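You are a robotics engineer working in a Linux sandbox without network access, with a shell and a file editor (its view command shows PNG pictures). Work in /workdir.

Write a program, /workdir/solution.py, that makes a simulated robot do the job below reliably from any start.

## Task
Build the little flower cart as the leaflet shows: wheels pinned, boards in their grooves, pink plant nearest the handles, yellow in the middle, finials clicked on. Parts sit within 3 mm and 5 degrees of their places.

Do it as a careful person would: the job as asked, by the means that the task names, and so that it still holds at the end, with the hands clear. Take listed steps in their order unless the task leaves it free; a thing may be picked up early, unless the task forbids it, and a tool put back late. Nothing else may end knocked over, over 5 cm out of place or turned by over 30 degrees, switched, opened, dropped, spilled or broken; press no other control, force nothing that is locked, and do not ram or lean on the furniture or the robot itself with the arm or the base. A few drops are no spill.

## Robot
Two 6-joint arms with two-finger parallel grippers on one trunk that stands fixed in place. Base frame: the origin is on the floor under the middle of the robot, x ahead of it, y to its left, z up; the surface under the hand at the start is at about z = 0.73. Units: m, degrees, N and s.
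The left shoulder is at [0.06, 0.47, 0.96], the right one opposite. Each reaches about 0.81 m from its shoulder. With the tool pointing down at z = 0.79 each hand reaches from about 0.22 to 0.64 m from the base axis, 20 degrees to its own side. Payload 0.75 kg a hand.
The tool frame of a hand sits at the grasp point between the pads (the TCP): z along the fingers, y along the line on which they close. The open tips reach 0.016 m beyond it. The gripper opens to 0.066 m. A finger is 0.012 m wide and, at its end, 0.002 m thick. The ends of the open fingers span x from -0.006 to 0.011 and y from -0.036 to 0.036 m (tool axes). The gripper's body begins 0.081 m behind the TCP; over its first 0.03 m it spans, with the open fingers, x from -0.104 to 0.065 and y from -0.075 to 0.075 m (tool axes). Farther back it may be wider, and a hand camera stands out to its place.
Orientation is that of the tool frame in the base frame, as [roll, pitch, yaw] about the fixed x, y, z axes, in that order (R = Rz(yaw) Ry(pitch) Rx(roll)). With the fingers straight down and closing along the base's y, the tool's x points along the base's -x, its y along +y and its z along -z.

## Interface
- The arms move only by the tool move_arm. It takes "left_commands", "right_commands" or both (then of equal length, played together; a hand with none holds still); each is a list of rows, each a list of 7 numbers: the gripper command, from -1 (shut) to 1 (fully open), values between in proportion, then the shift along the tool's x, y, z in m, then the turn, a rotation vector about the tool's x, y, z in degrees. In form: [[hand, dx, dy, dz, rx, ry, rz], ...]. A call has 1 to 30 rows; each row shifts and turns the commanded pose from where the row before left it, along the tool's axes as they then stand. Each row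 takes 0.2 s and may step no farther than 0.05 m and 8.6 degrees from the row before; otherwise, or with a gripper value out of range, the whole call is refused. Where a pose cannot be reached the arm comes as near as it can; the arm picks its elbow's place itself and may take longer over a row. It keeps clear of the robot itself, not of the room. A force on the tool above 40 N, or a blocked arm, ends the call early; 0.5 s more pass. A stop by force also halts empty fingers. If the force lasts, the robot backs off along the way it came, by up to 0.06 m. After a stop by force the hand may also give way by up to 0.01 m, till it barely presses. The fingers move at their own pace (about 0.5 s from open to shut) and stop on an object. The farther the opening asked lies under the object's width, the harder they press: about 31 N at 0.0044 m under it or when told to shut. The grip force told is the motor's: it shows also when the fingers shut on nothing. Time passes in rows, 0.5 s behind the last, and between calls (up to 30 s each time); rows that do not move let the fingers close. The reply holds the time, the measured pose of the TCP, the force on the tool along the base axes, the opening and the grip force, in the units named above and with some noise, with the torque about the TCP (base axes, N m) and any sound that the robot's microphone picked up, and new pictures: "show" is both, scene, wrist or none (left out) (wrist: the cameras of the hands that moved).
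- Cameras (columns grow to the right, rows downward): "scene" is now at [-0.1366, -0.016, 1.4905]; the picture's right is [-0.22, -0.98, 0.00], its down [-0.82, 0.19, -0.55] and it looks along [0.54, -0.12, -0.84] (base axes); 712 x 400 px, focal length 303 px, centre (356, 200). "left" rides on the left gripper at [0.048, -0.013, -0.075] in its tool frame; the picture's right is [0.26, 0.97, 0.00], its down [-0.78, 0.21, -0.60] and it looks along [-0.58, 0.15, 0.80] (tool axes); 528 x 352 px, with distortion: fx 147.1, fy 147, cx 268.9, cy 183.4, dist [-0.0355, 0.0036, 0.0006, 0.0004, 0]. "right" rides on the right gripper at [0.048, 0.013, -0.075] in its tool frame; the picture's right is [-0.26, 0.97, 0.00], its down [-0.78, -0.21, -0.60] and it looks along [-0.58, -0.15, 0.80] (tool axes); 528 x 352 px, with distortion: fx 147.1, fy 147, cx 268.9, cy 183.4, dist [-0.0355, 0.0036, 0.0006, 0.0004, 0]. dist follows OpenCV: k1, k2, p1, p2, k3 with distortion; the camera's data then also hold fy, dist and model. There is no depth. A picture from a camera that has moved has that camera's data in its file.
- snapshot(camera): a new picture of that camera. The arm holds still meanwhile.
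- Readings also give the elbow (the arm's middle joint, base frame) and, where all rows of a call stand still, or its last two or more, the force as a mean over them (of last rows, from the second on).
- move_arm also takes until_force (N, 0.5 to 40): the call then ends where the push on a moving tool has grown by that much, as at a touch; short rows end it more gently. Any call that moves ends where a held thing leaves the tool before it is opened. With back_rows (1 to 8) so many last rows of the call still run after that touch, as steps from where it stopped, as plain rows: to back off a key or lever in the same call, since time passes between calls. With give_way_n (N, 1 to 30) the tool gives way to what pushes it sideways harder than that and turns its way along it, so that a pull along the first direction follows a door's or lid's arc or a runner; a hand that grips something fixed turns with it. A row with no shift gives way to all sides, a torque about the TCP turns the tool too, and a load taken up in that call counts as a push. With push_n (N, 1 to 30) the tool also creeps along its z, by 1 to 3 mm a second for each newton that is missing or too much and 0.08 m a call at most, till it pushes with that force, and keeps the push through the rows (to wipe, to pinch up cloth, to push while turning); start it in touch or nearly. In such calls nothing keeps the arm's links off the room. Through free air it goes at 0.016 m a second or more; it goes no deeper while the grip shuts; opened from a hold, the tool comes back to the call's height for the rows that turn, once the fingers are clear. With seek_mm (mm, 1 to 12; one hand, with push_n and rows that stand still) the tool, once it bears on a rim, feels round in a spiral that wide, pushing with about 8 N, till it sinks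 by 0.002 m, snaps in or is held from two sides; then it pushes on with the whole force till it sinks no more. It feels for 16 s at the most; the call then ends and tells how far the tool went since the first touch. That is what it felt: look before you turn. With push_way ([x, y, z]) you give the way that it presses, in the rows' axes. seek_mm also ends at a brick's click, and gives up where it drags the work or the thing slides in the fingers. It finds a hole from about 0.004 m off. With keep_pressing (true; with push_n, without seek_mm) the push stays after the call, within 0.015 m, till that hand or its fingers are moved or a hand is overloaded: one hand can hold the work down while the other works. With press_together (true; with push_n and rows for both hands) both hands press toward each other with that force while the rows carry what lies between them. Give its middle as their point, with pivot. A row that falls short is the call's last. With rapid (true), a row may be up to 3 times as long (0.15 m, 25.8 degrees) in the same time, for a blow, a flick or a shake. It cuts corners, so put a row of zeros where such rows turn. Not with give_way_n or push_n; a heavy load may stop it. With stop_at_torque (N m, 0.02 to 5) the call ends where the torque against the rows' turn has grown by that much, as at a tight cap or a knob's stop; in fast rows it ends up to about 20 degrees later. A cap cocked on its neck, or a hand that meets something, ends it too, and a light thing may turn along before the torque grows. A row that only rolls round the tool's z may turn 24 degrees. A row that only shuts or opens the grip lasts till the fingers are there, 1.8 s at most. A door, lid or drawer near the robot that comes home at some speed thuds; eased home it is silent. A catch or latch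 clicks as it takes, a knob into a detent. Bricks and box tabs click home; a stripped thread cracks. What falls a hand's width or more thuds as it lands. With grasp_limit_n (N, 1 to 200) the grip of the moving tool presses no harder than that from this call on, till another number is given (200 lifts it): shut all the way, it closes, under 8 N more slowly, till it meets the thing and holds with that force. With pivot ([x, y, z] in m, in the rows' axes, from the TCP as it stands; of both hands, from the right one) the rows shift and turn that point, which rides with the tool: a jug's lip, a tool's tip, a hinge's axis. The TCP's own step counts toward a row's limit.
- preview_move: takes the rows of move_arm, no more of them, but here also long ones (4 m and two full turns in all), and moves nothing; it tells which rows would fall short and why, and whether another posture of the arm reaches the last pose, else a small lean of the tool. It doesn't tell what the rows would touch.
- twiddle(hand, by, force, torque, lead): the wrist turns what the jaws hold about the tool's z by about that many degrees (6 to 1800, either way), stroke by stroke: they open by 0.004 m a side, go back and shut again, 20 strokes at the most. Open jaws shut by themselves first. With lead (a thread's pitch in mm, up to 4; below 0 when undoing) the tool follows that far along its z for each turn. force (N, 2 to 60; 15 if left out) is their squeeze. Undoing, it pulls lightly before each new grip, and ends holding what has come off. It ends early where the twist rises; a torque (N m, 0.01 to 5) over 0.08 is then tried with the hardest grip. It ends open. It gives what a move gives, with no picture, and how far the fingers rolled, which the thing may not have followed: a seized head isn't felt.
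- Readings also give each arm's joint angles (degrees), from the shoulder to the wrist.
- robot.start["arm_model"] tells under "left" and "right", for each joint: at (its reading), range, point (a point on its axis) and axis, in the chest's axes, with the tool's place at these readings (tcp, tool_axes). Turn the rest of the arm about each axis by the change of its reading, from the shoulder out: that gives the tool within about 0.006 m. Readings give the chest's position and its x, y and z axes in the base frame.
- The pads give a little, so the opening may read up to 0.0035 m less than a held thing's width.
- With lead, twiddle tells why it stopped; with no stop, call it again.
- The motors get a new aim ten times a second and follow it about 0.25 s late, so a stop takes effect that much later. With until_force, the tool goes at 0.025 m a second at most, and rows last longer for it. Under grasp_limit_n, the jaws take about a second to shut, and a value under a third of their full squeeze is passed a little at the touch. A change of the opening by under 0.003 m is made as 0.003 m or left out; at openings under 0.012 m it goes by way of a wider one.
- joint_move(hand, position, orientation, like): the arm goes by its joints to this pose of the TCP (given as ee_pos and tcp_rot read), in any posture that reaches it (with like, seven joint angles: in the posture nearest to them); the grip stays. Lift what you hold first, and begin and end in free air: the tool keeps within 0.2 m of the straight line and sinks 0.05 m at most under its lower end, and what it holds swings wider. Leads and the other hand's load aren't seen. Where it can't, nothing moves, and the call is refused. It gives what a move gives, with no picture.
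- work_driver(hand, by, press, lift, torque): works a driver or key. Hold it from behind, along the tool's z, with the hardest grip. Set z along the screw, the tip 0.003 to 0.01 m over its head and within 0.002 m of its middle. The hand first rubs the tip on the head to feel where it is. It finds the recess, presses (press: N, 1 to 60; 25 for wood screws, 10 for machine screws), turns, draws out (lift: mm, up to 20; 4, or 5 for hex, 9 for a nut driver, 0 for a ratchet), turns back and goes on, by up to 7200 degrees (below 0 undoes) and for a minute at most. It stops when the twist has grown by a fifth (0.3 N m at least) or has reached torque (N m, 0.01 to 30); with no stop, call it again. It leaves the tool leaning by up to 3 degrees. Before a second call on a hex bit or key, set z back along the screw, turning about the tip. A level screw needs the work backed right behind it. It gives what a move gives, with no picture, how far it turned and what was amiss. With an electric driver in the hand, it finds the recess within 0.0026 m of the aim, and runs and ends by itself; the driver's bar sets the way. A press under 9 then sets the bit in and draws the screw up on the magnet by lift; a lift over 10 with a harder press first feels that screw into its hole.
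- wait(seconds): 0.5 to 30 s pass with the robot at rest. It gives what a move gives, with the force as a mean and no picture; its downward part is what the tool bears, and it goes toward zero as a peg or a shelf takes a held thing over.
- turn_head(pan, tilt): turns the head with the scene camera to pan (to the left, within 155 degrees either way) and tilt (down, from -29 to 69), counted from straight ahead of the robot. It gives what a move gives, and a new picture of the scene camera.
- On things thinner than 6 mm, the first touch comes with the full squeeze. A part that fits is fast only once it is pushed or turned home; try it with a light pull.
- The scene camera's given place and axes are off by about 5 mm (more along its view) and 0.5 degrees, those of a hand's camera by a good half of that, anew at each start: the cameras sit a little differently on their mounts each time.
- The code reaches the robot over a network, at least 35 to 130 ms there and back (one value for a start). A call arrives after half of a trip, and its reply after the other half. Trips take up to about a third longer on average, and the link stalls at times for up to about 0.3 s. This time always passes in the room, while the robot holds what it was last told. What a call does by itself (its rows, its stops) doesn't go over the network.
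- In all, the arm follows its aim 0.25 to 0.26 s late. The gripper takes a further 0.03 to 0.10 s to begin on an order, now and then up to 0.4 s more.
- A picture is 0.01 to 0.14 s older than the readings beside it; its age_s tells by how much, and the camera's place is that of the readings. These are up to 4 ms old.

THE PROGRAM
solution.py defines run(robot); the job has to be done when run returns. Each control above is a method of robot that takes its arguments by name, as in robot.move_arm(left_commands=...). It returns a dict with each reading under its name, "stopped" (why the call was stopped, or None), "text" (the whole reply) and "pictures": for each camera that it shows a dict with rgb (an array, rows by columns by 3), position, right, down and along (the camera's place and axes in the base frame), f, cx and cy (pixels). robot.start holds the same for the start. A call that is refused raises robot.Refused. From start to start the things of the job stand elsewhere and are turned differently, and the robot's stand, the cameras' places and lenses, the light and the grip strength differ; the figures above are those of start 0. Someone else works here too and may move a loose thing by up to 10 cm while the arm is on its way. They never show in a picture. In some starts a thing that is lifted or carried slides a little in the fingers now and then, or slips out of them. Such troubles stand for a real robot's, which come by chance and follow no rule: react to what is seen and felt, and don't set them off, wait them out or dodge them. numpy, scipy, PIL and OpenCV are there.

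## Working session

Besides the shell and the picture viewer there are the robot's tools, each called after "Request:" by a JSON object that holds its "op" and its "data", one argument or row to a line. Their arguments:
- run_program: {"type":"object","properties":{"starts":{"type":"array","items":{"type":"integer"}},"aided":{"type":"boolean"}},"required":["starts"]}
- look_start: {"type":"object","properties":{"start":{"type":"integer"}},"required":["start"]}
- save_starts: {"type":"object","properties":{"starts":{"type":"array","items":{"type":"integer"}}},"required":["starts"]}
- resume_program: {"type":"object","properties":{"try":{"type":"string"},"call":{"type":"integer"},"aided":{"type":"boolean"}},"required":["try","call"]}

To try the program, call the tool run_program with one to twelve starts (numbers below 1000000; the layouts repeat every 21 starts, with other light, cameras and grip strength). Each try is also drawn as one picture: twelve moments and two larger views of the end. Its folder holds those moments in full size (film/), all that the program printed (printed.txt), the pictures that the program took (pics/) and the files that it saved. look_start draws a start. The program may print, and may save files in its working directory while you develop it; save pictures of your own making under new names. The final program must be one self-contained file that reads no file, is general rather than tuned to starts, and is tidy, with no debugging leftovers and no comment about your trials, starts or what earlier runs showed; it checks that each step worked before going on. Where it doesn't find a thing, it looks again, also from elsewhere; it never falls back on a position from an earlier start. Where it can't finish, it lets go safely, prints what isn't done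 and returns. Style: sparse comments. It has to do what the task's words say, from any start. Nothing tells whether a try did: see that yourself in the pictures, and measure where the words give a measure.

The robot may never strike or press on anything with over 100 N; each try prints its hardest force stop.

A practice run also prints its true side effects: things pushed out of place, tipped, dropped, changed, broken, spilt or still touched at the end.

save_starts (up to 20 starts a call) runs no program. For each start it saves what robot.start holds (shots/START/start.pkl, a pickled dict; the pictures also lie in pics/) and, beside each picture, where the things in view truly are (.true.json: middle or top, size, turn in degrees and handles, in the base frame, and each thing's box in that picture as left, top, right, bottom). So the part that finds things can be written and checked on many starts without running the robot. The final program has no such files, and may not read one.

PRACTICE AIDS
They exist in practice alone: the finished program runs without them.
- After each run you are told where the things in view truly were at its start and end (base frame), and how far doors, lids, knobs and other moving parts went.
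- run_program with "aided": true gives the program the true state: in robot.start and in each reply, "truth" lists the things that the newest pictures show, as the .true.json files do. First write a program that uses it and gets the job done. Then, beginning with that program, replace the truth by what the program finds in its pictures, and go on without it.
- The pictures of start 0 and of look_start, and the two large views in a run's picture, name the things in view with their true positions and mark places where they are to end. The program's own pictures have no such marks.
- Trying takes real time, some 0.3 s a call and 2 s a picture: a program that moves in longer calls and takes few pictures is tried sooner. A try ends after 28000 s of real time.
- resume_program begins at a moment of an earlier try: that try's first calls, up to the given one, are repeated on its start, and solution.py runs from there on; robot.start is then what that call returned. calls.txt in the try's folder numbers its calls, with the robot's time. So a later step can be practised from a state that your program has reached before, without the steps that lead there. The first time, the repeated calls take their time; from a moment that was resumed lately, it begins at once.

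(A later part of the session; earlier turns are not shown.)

View /workdir/pics/a.png

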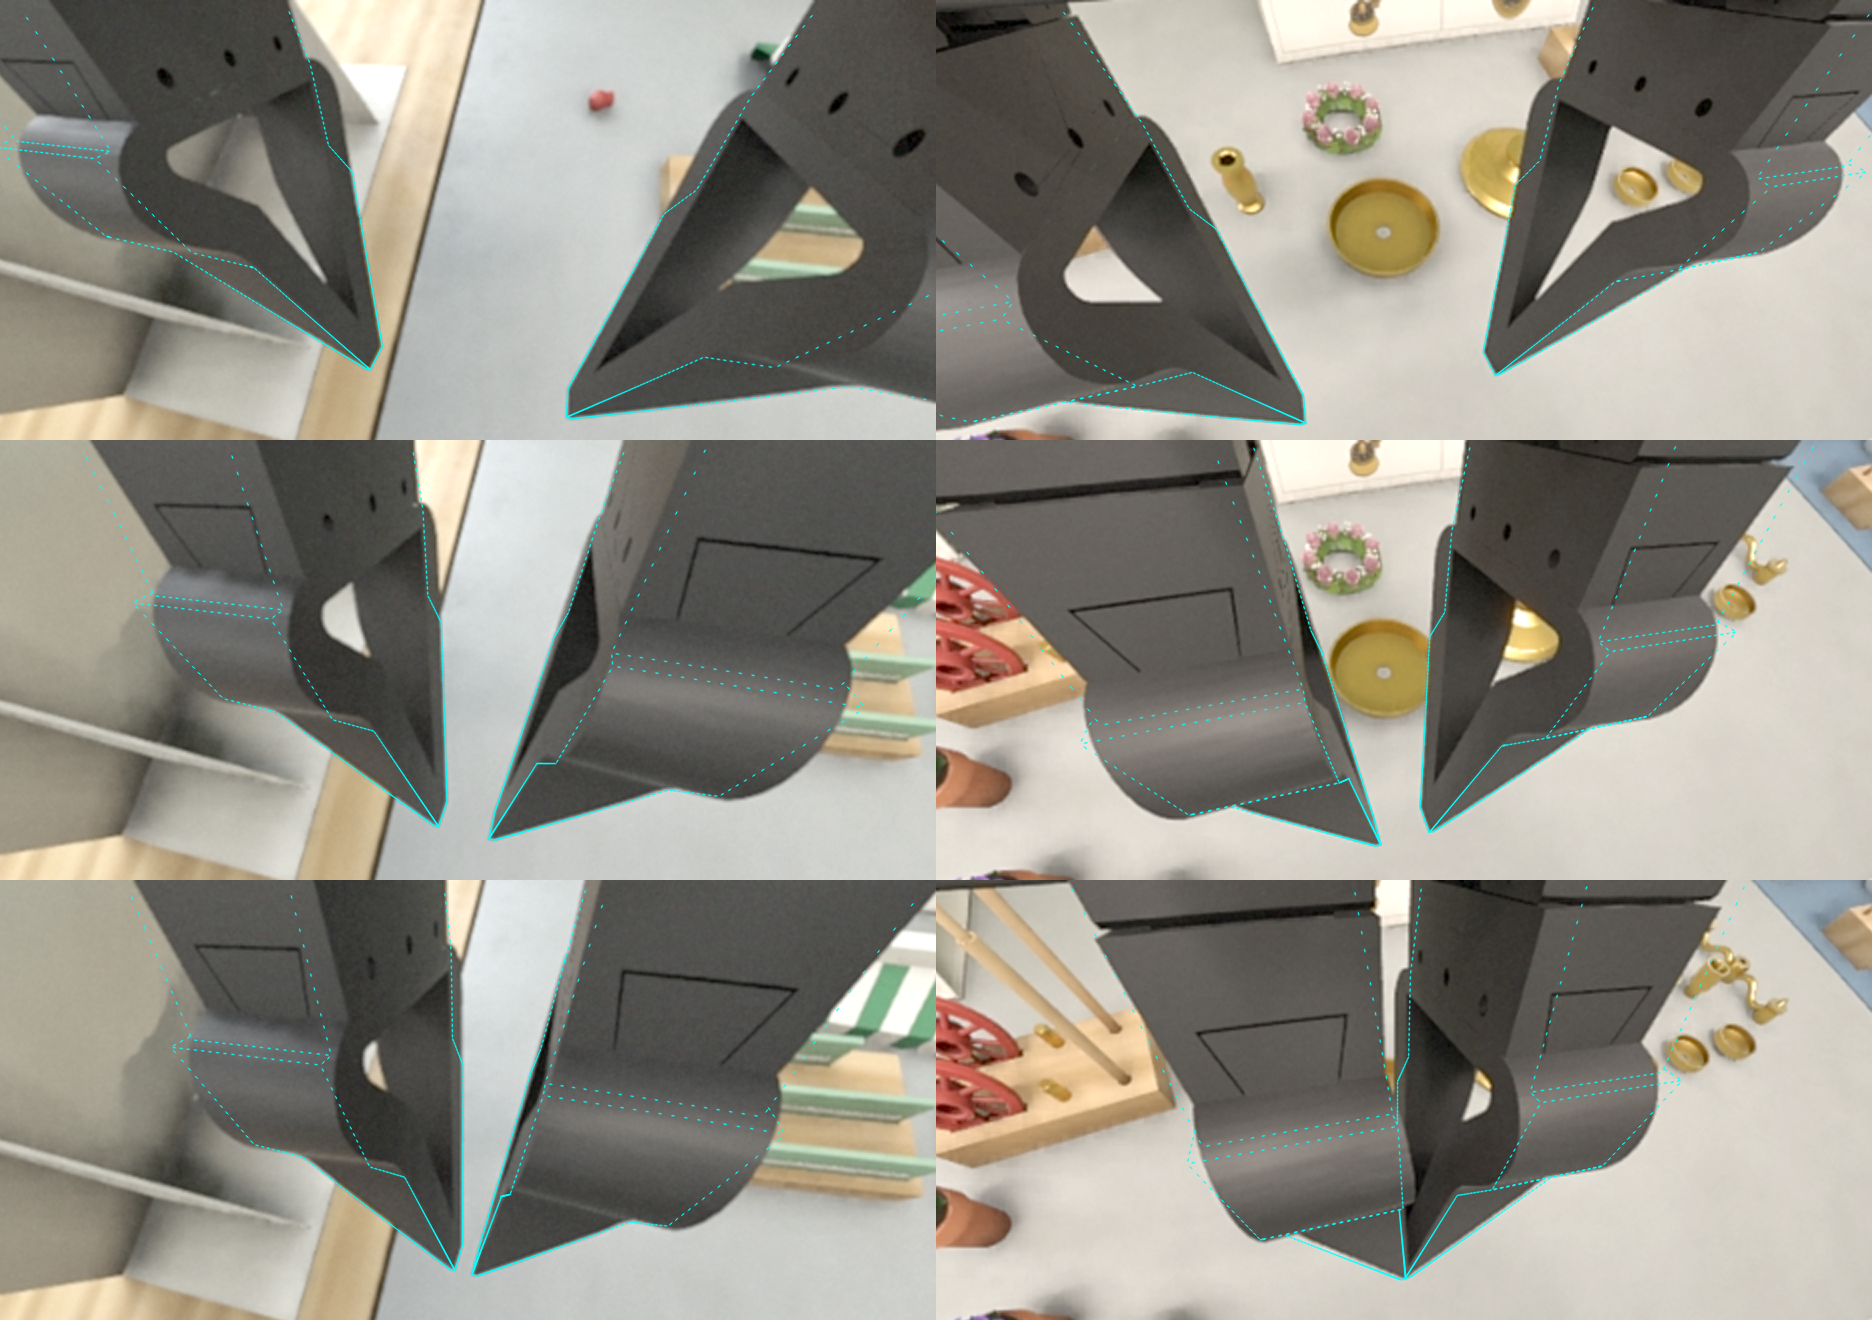

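```bash
cd /workdir; ls; ls dev; cat dev/10_math.py dev/20_solid.py
```

```text
dev
layouts.txt
pics
runs
shots
solution.py
start0
10_math.py
20_solid.py
25_edges.py
ba.py
ba0.pkl
ba1.pkl
ba2.pkl
base0.py
base1.py
cams0.pkl
ident.py
kin.py
mont.py
old_solid.py
p0.py
shapes0.py
t1.py
t2.py
t3.py
t4.py
t5.py
t6.py
t7.py
zoom.py
"""Builds the flower cart: wheels, linch pins, boards, poles and plants, canopy, finials.

Every part has a solid model. The models are fitted to the edges in the pictures, which
gives the parts' places and the arms' true postures; all moves are planned on these models.
"""
import itertools

import cv2
import numpy as np
from scipy.spatial.transform import Rotation

MM = 0.001
DEG = np.pi / 180
TABLE = 0.73
EX, EY, EZ = np.eye(3)


def unit(v):
    v = np.asarray(v, float)
    return v / np.maximum(np.linalg.norm(v, axis=-1, keepdims=True), 1e-12)


def cross(a, b):
    a, b = np.asarray(a), np.asarray(b)
    return np.stack([a[..., 1] * b[..., 2] - a[..., 2] * b[..., 1], a[..., 2] * b[..., 0] - a[..., 0] * b[..., 2],
                     a[..., 0] * b[..., 1] - a[..., 1] * b[..., 0]], -1)


def skew(v):
    return np.array([[0, -v[2], v[1]], [v[2], 0, -v[0]], [-v[1], v[0], 0]])


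def turn(rotvec):
    angle = np.linalg.norm(rotvec)
    if angle < 1e-12:
        return np.eye(3)
    k = skew(np.asarray(rotvec) / angle)
    return np.eye(3) + np.sin(angle) * k + (1 - np.cos(angle)) * k @ k


def rotvec(R):
    return Rotation.from_matrix(R[:3, :3]).as_rotvec()


def rx(deg):
    c, s = np.cos(deg * DEG), np.sin(deg * DEG)
    return np.array([[1, 0, 0], [0, c, -s], [0, s, c]])


def ry(deg):
    c, s = np.cos(deg * DEG), np.sin(deg * DEG)
    return np.array([[c, 0, s], [0, 1, 0], [-s, 0, c]])


def rz(deg):
    c, s = np.cos(deg * DEG), np.sin(deg * DEG)
    return np.array([[c, -s, 0], [s, c, 0], [0, 0, 1]])


def pose(p=(0, 0, 0), R=np.eye(3)):
    T = np.eye(4)
    T[:3, :3], T[:3, 3] = R, p
    return T


def inv(T):
    return pose(-T[:3, :3].T @ T[:3, 3], T[:3, :3].T)


def put(T, points):
    return np.asarray(points) @ T[:3, :3].T + T[:3, 3]


def shifted(T, by):
    return pose(T[:3, 3] + by, T[:3, :3])


def nudged(T, d):
    """T shifted by d[:3] and turned by d[3:] about its own origin, in the parent's axes."""
    return pose(T[:3, 3] + d[:3], turn(d[3:6]) @ T[:3, :3])


def offset(A, B):
    """The nudge that takes A to B."""
    return np.r_[B[:3, 3] - A[:3, 3], rotvec(B[:3, :3] @ A[:3, :3].T)]


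def frame(z, x_hint=None):
    z = unit(z)
    if x_hint is None or np.linalg.norm(cross(z, x_hint)) < 1e-6:
        x_hint = EX if abs(z[0]) < 0.9 else EY
    y = unit(cross(z, x_hint))
    return np.stack([cross(y, z), y, z], 1)


def angle(a, b):
    return np.arccos(np.clip(unit(a) @ unit(b), -1, 1)) / DEG


def heading(v):
    return np.arctan2(v[1], v[0]) / DEG


def wrap(deg, period=360):
    return (deg + period / 2) % period - period / 2


# ---------------------------------------------------------------- solid models (sizes in mm)

(UNKNOWN, GREY, WHITE, WOOD, RED, BRASS, SAGE, GREEN, CLAY, PINK, YELLOW, PURPLE, DARK, BLACK) = range(14)
COLOURS = np.array([(120, 120, 112), (128, 127, 122), (192, 187, 174), (158, 115, 70), (145, 38, 34), (135, 98, 30),
                    (80, 112, 76), (34, 84, 44), (135, 66, 42), (185, 110, 120), (185, 145, 40), (75, 40, 125),
                    (45, 40, 30), (32, 32, 32)], float)
CORNERS = np.array(list(itertools.product((0, 1), repeat=3)))
FACES = [np.flatnonzero(CORNERS[:, axis] == end) for axis in range(3) for end in (0, 1)]
RIBS = [(i, j) for i, j in itertools.combinations(range(8), 2) if abs(CORNERS[i] - CORNERS[j]).sum() == 1]


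class Block:
    """Joins two rectangles (z, x0, x1, y0, y1). `cuts` are solids taken out of it."""

    def __init__(self, colour, near, far, T=np.eye(4), cuts=(), edges=True):
        self.colour, self.cuts, self.edges = colour, cuts, edges
        self.hull = put(T, np.array([(s[1 + i], s[3 + j], s[0]) for s in (near, far) for i in (0, 1) for j in (0, 1)]) * MM)
        quads = self.hull[FACES]
        normals = unit(cross(quads[:, 0] - quads[:, 3], quads[:, 1] - quads[:, 2]))
        self.normals = normals * np.sign((normals * (quads.mean(1) - self.hull.mean(0))).sum(1))[:, None]
        self.levels = (self.normals * quads[:, 0]).sum(1)

    def creases(self, step):
        return [stretch(self.hull[i], self.hull[j], step) for i, j in RIBS]

    def contours(self, eye, step):
        return []

    @staticmethod
    def pack(solids):
        return np.array([s.normals for s in solids]), np.array([s.levels for s in solids])

    @staticmethod
    def spans(eye, rays, normals, levels):
        rate = (rays @ normals.transpose(2, 1, 0).reshape(3, -1)).reshape(len(rays), 6, len(levels))
        t = (levels - normals @ eye).T / np.where(rate == 0, 1e-12, rate)
        return np.where(rate < 0, t, -np.inf).max(1), np.where(rate < 0, np.inf, t).min(1)

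    @staticmethod
    def distance(points, normals, levels):
        d = (points @ normals.transpose(2, 1, 0).reshape(3, -1)).reshape(len(points), 3, 2, len(levels))
        d = (d - levels.T.reshape(3, 2, -1)).max(2)
        return np.sqrt((np.maximum(d, 0) ** 2).sum(1)) + np.minimum(d.max(1), 0)

    @staticmethod
    def normal(at, normals, levels):
        return normals[np.arange(len(at)), ((normals * at[:, None]).sum(-1) - levels).argmax(1)]


def box(colour, xs, ys, zs, **more):
    return Block(colour, (zs[0], *xs, *ys), (zs[1], *xs, *ys), **more)


class Cone:
    """A frustum from a to b with radii r0 and r1."""

    def __init__(self, colour, a, b, r0, r1=None, cuts=(), edges=True):
        self.colour, self.cuts, self.edges = colour, cuts, edges
        a, b = np.multiply(a, MM), np.multiply(b, MM)
        self.T, self.length = pose(a, frame(b - a)), np.linalg.norm(b - a)
        self.r0, self.r1 = r0 * MM, (r0 if r1 is None else r1) * MM
        self.hull = put(self.T, np.concatenate([ring(r * 1.09, z, 8)[0] for r, z in ((self.r0, 0), (self.r1, self.length))]))

    def creases(self, step):
        rings = [ring(r, z, max(10, int(6.3 * r / step))) for r, z in ((self.r0, 0), (self.r1, self.length))]
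        return [(put(self.T, p), t @ self.T[:3, :3].T) for p, t in rings]

    def contours(self, eye, step):
        e = put(inv(self.T), eye)
        c = np.clip((self.r0 + (self.r1 - self.r0) / self.length * e[2]) / max(np.hypot(*e[:2]), 1e-6), -1, 1)
        ways = [rz(heading(e) + sign * np.arccos(c) / DEG)[:, 0] for sign in (1, -1)]
        return [stretch(put(self.T, u * self.r0), put(self.T, u * self.r1 + EZ * self.length), step) for u in ways]

    @staticmethod
    def pack(solids):
        return [np.array(x) for x in zip(*((s.T[:3, 3], s.T[:3, 2], s.length, s.r0, (s.r1 - s.r0) / s.length) for s in solids))]

    @staticmethod
    def spans(eye, rays, base, axis, length, r0, slope):
        o = eye - base
        oz, dz = (o * axis).sum(1), rays @ axis.T
        dz = np.where(abs(dz) < 1e-9, 1e-9, dz)
        r, dr = r0 + slope * oz, slope * dz
        a, b = 1 - dz * dz - dr * dr, rays @ o.T - oz * dz - r * dr
        a = np.where(abs(a) < 1e-12, 1e-12, a)
        disc = b * b - a * ((o * o).sum(1) - oz * oz - r * r)
        root = np.sqrt(abs(disc))
        lo = np.where((a < 0) & (dr <= 0), -np.inf, (-b - root) / a)
        hi = np.where((a < 0) & (dr > 0), np.inf, (-b + root) / a)
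        t0, t1 = -oz / dz, (length - oz) / dz
        return np.where(disc > 0, np.maximum(lo, np.minimum(t0, t1)), np.inf), np.minimum(hi, np.maximum(t0, t1))

    @staticmethod
    def distance(points, base, axis, length, r0, slope):
        z = points @ axis.T - (base * axis).sum(1)
        square = (points ** 2).sum(1)[:, None] - 2 * points @ base.T + (base ** 2).sum(1) - z * z
        side, end = np.sqrt(abs(square)) - r0 - slope * np.clip(z, 0, length), np.maximum(-z, z - length)
        return np.hypot(np.maximum(side, 0), np.maximum(end, 0)) + np.minimum(np.maximum(side, end), 0)

    @staticmethod
    def normal(at, base, axis, length, r0, slope):
        z = ((at - base) * axis).sum(1, keepdims=True)
        side = unit(unit(at - base - z * axis) - slope[:, None] * axis)
        return np.where(z < 1e-6, -axis, np.where(z > length[:, None] - 1e-6, axis, side))


class Ball:
    def __init__(self, colour, centre, r, edges=True):
        self.colour, self.cuts, self.edges = colour, (), edges
        self.centre, self.r = np.multiply(centre, MM), r * MM
        self.hull = self.centre + np.r_[np.eye(3), -np.eye(3), unit(CORNERS - 0.5)] * self.r

    def creases(self, step):
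        return []

    def contours(self, eye, step):
        r, far, R = self.r, np.linalg.norm(eye - self.centre), frame(eye - self.centre)
        p, t = ring(r * np.sqrt(max(1 - (r / far) ** 2, 0)), r * r / far, max(16, int(6.3 * r / step)))
        return [(self.centre + p @ R.T, t @ R.T)]

    @staticmethod
    def pack(solids):
        return np.array([s.centre for s in solids]), np.array([s.r for s in solids])

    @staticmethod
    def spans(eye, rays, centre, r):
        b = rays @ (eye - centre).T
        disc = b * b - ((eye - centre) ** 2).sum(1) + r * r
        return np.where(disc > 0, -b - np.sqrt(abs(disc)), np.inf), -b + np.sqrt(abs(disc))

    @staticmethod
    def distance(points, centre, r):
        return np.linalg.norm(points[:, None] - centre, axis=-1) - r

    @staticmethod
    def normal(at, centre, r):
        return unit(at - centre)


def lathe(colour, profile, **more):
    """Cones along z through a profile of (z, r)."""
    return [Cone(colour, (0, 0, z0), (0, 0, z1), r0, r1, **more)
            for (z0, r0), (z1, r1) in zip(profile, profile[1:]) if z0 != z1]


def ring(r, z, n):
    a = (np.arange(n) + 0.5) * 2 * np.pi / n
    c, s, o = np.cos(a), np.sin(a), np.zeros(n)
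    return np.stack([r * c, r * s, o + z], 1), np.stack([-s, c, o], 1)


def stretch(a, b, step):
    n = max(1, int(np.linalg.norm(b - a) / step + 0.37))
    t = (np.arange(n)[:, None] + 0.5) / n
    return a + t * (b - a), np.repeat(unit(b - a)[None], n, 0)


def grouped(solids):
    kinds = [(kind, [i for i, s in enumerate(solids) if isinstance(s, kind)]) for kind in (Block, Cone, Ball)]
    return [(kind, np.array(k), kind.pack([solids[i] for i in k])) for kind, k in kinds if k]


class Shape:
    """A union of solids; `marks` are closed curves that show as edges on it."""

    def __init__(self, solids, marks=()):
        self.solids, self.marks, self.outlines = solids, marks, {}
        self.all = solids + list({id(c): c for s in solids for c in s.cuts}.values())
        self.cut_by = [(i, self.all.index(c)) for i, s in enumerate(solids) for c in s.cuts]
        self.groups, self.filled = grouped(self.all), grouped(solids)
        self.colour = np.array([s.colour for s in self.all])
        self.hull = np.concatenate([s.hull for s in solids])
        self.centre = (self.hull.min(0) + self.hull.max(0)) / 2
        self.radius = np.linalg.norm(self.hull - self.centre, axis=1).max() + MM

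    def cast(self, eye, rays):
        """Distance, colour and normal where rays from eye first meet the shape."""
        n, m = len(rays), len(self.solids)
        t0, t1 = np.empty((2, n, len(self.all)))
        for kind, k, data in self.groups:
            t0[:, k], t1[:, k] = kind.spans(eye, rays, *data)
        t0[t0 > t1] = np.inf
        t, face = t0[:, :m].copy(), np.tile(np.arange(m), (n, 1))
        for i, c in self.cut_by * 2:
            inside = (t0[:, c] - 1e-6 <= t[:, i]) & (t[:, i] < t1[:, c])
            t[inside, i], face[inside, i] = t1[inside, c], c
        t[(t > t1[:, :m] - 1e-5) | (t < 0.002)] = np.inf
        first = t.argmin(1)
        t, face, normal = t[np.arange(n), first], face[np.arange(n), first], np.zeros((n, 3))
        for kind, k, data in self.groups:
            hit = np.flatnonzero(np.isin(face, k) & (t < np.inf))
            normal[hit] = kind.normal(eye + rays[hit] * t[hit, None], *(x[np.searchsorted(k, face[hit])] for x in data))
        return t, self.colour[face], normal * np.where(face == first, 1, -1)[:, None]

    def outline(self, eye, step):
        """Points and tangents on all edges and on the round solids' contours as seen from eye."""
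        if step not in self.outlines:
            lines = [(np.zeros((0, 3)),) * 2] + [line for s in self.all if s.edges for line in s.creases(step)]
            lines += [(loop * MM, unit(np.roll(loop, -1, 0) - np.roll(loop, 1, 0))) for loop in self.marks]
            self.outlines[step] = [np.concatenate(x) for x in zip(*lines)]
        lines = [self.outlines[step]] + [line for s in self.solids if s.edges for line in s.contours(eye, step)]
        return [np.concatenate(x) for x in zip(*lines)]

    def distance(self, points):
        """How far each point lies outside the shape; holes count as filled."""
        return np.min([kind.distance(points, *data).min(1) for kind, _, data in self.filled], 0)


def cast(bodies, eye, rays):
    """What rays from eye meet among (shape, pose) bodies on the table: distance, colour, normal, body."""
    t = np.where(rays[:, 2] < -1e-6, (TABLE - 2e-4 - eye[2]) / np.minimum(rays[:, 2], -1e-6), 9.0)
    colour, normal = np.where(t < 1.6, GREY, UNKNOWN), np.tile(EZ, (len(rays), 1))
    which = np.full(len(rays), -1)
    for i, (shape, T) in enumerate(bodies):
        to = put(T, shape.centre) - eye
        along = rays @ to
        k = np.flatnonzero((to @ to - along ** 2 < shape.radius ** 2) & (along > -shape.radius))
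        if len(k):
            ti, ci, ni = shape.cast(put(inv(T), eye), rays[k] @ T[:3, :3])
            near = ti < t[k]
            k = k[near]
            t[k], colour[k], normal[k], which[k] = ti[near], ci[near], ni[near] @ T[:3, :3].T, i
    return t, colour, normal, which


# ---------------------------------------------------------------- pictures

class View:
    """A picture with its lens; points are given in the camera's axes (right, down, along)."""

    def __init__(self, picture):
        self.rgb = np.asarray(picture['rgb'])[..., :3].astype(np.float32)
        self.f = np.array([picture['f'], picture.get('fy', picture['f'])], float)
        self.c = np.array([picture['cx'], picture['cy']], float) - 0.5
        self.dist = np.array(picture.get('dist', np.zeros(5)), float)
        R = np.stack([picture['right'], picture['down'], picture['along']], 1)
        self.told = pose(picture['position'], Rotation.from_matrix(R).as_matrix())
        self.size = np.array(self.rgb.shape[1::-1])
        self.log = cv2.GaussianBlur(np.log(self.rgb + 25), (0, 0), 0.6)
        self.linear = (self.rgb / 255) ** 2.2
        self.blurred = {}

    def slopes(self, blur):
        if blur not in self.blurred:
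            image = cv2.GaussianBlur(self.log, (0, 0), blur)
            self.blurred[blur] = [cv2.Sobel(image, -1, *way, scale=0.25 * blur) for way in ((1, 0), (0, 1))]
        return self.blurred[blur]

    def warp(self, xy):
        k1, k2, p1, p2, k3 = self.dist
        x, y = xy[..., 0], xy[..., 1]
        r2 = np.minimum(x * x + y * y, 7)
        k = 1 + r2 * (k1 + r2 * (k2 + r2 * k3))
        return np.stack([x * k + 2 * p1 * x * y + p2 * (r2 + 2 * x * x),
                         y * k + p1 * (r2 + 2 * y * y) + 2 * p2 * x * y], -1)

    def project(self, points):
        return self.warp(points[..., :2] / np.maximum(points[..., 2:], 1e-3)) * self.f + self.c

    def rays(self, pixels):
        target = (np.asarray(pixels, float) - self.c) / self.f
        xy = target.copy()
        for _ in range(8 if self.dist.any() else 0):
            xy += 1.08 * (target - self.warp(xy))
        return unit(np.concatenate([xy, np.ones_like(xy[..., :1])], -1))

    def shows(self, points, border=3):
        uv = self.project(points)
        return (points[..., 2] > 0.01) & ((uv > border) & (uv < self.size - 1 - border)).all(-1)

    @staticmethod
    def sample(image, uv):
        flat = uv.reshape(-1, 2).astype(np.float32)
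        flat = np.r_[flat, np.zeros((-len(flat) % 512 or 512, 2), np.float32)].reshape(-1, 512, 2)
        out = cv2.remap(image, flat, None, cv2.INTER_LINEAR, borderMode=cv2.BORDER_REPLICATE)
        return out.reshape((-1,) + image.shape[2:])[:uv.size // 2].reshape(uv.shape[:-1] + image.shape[2:])
```

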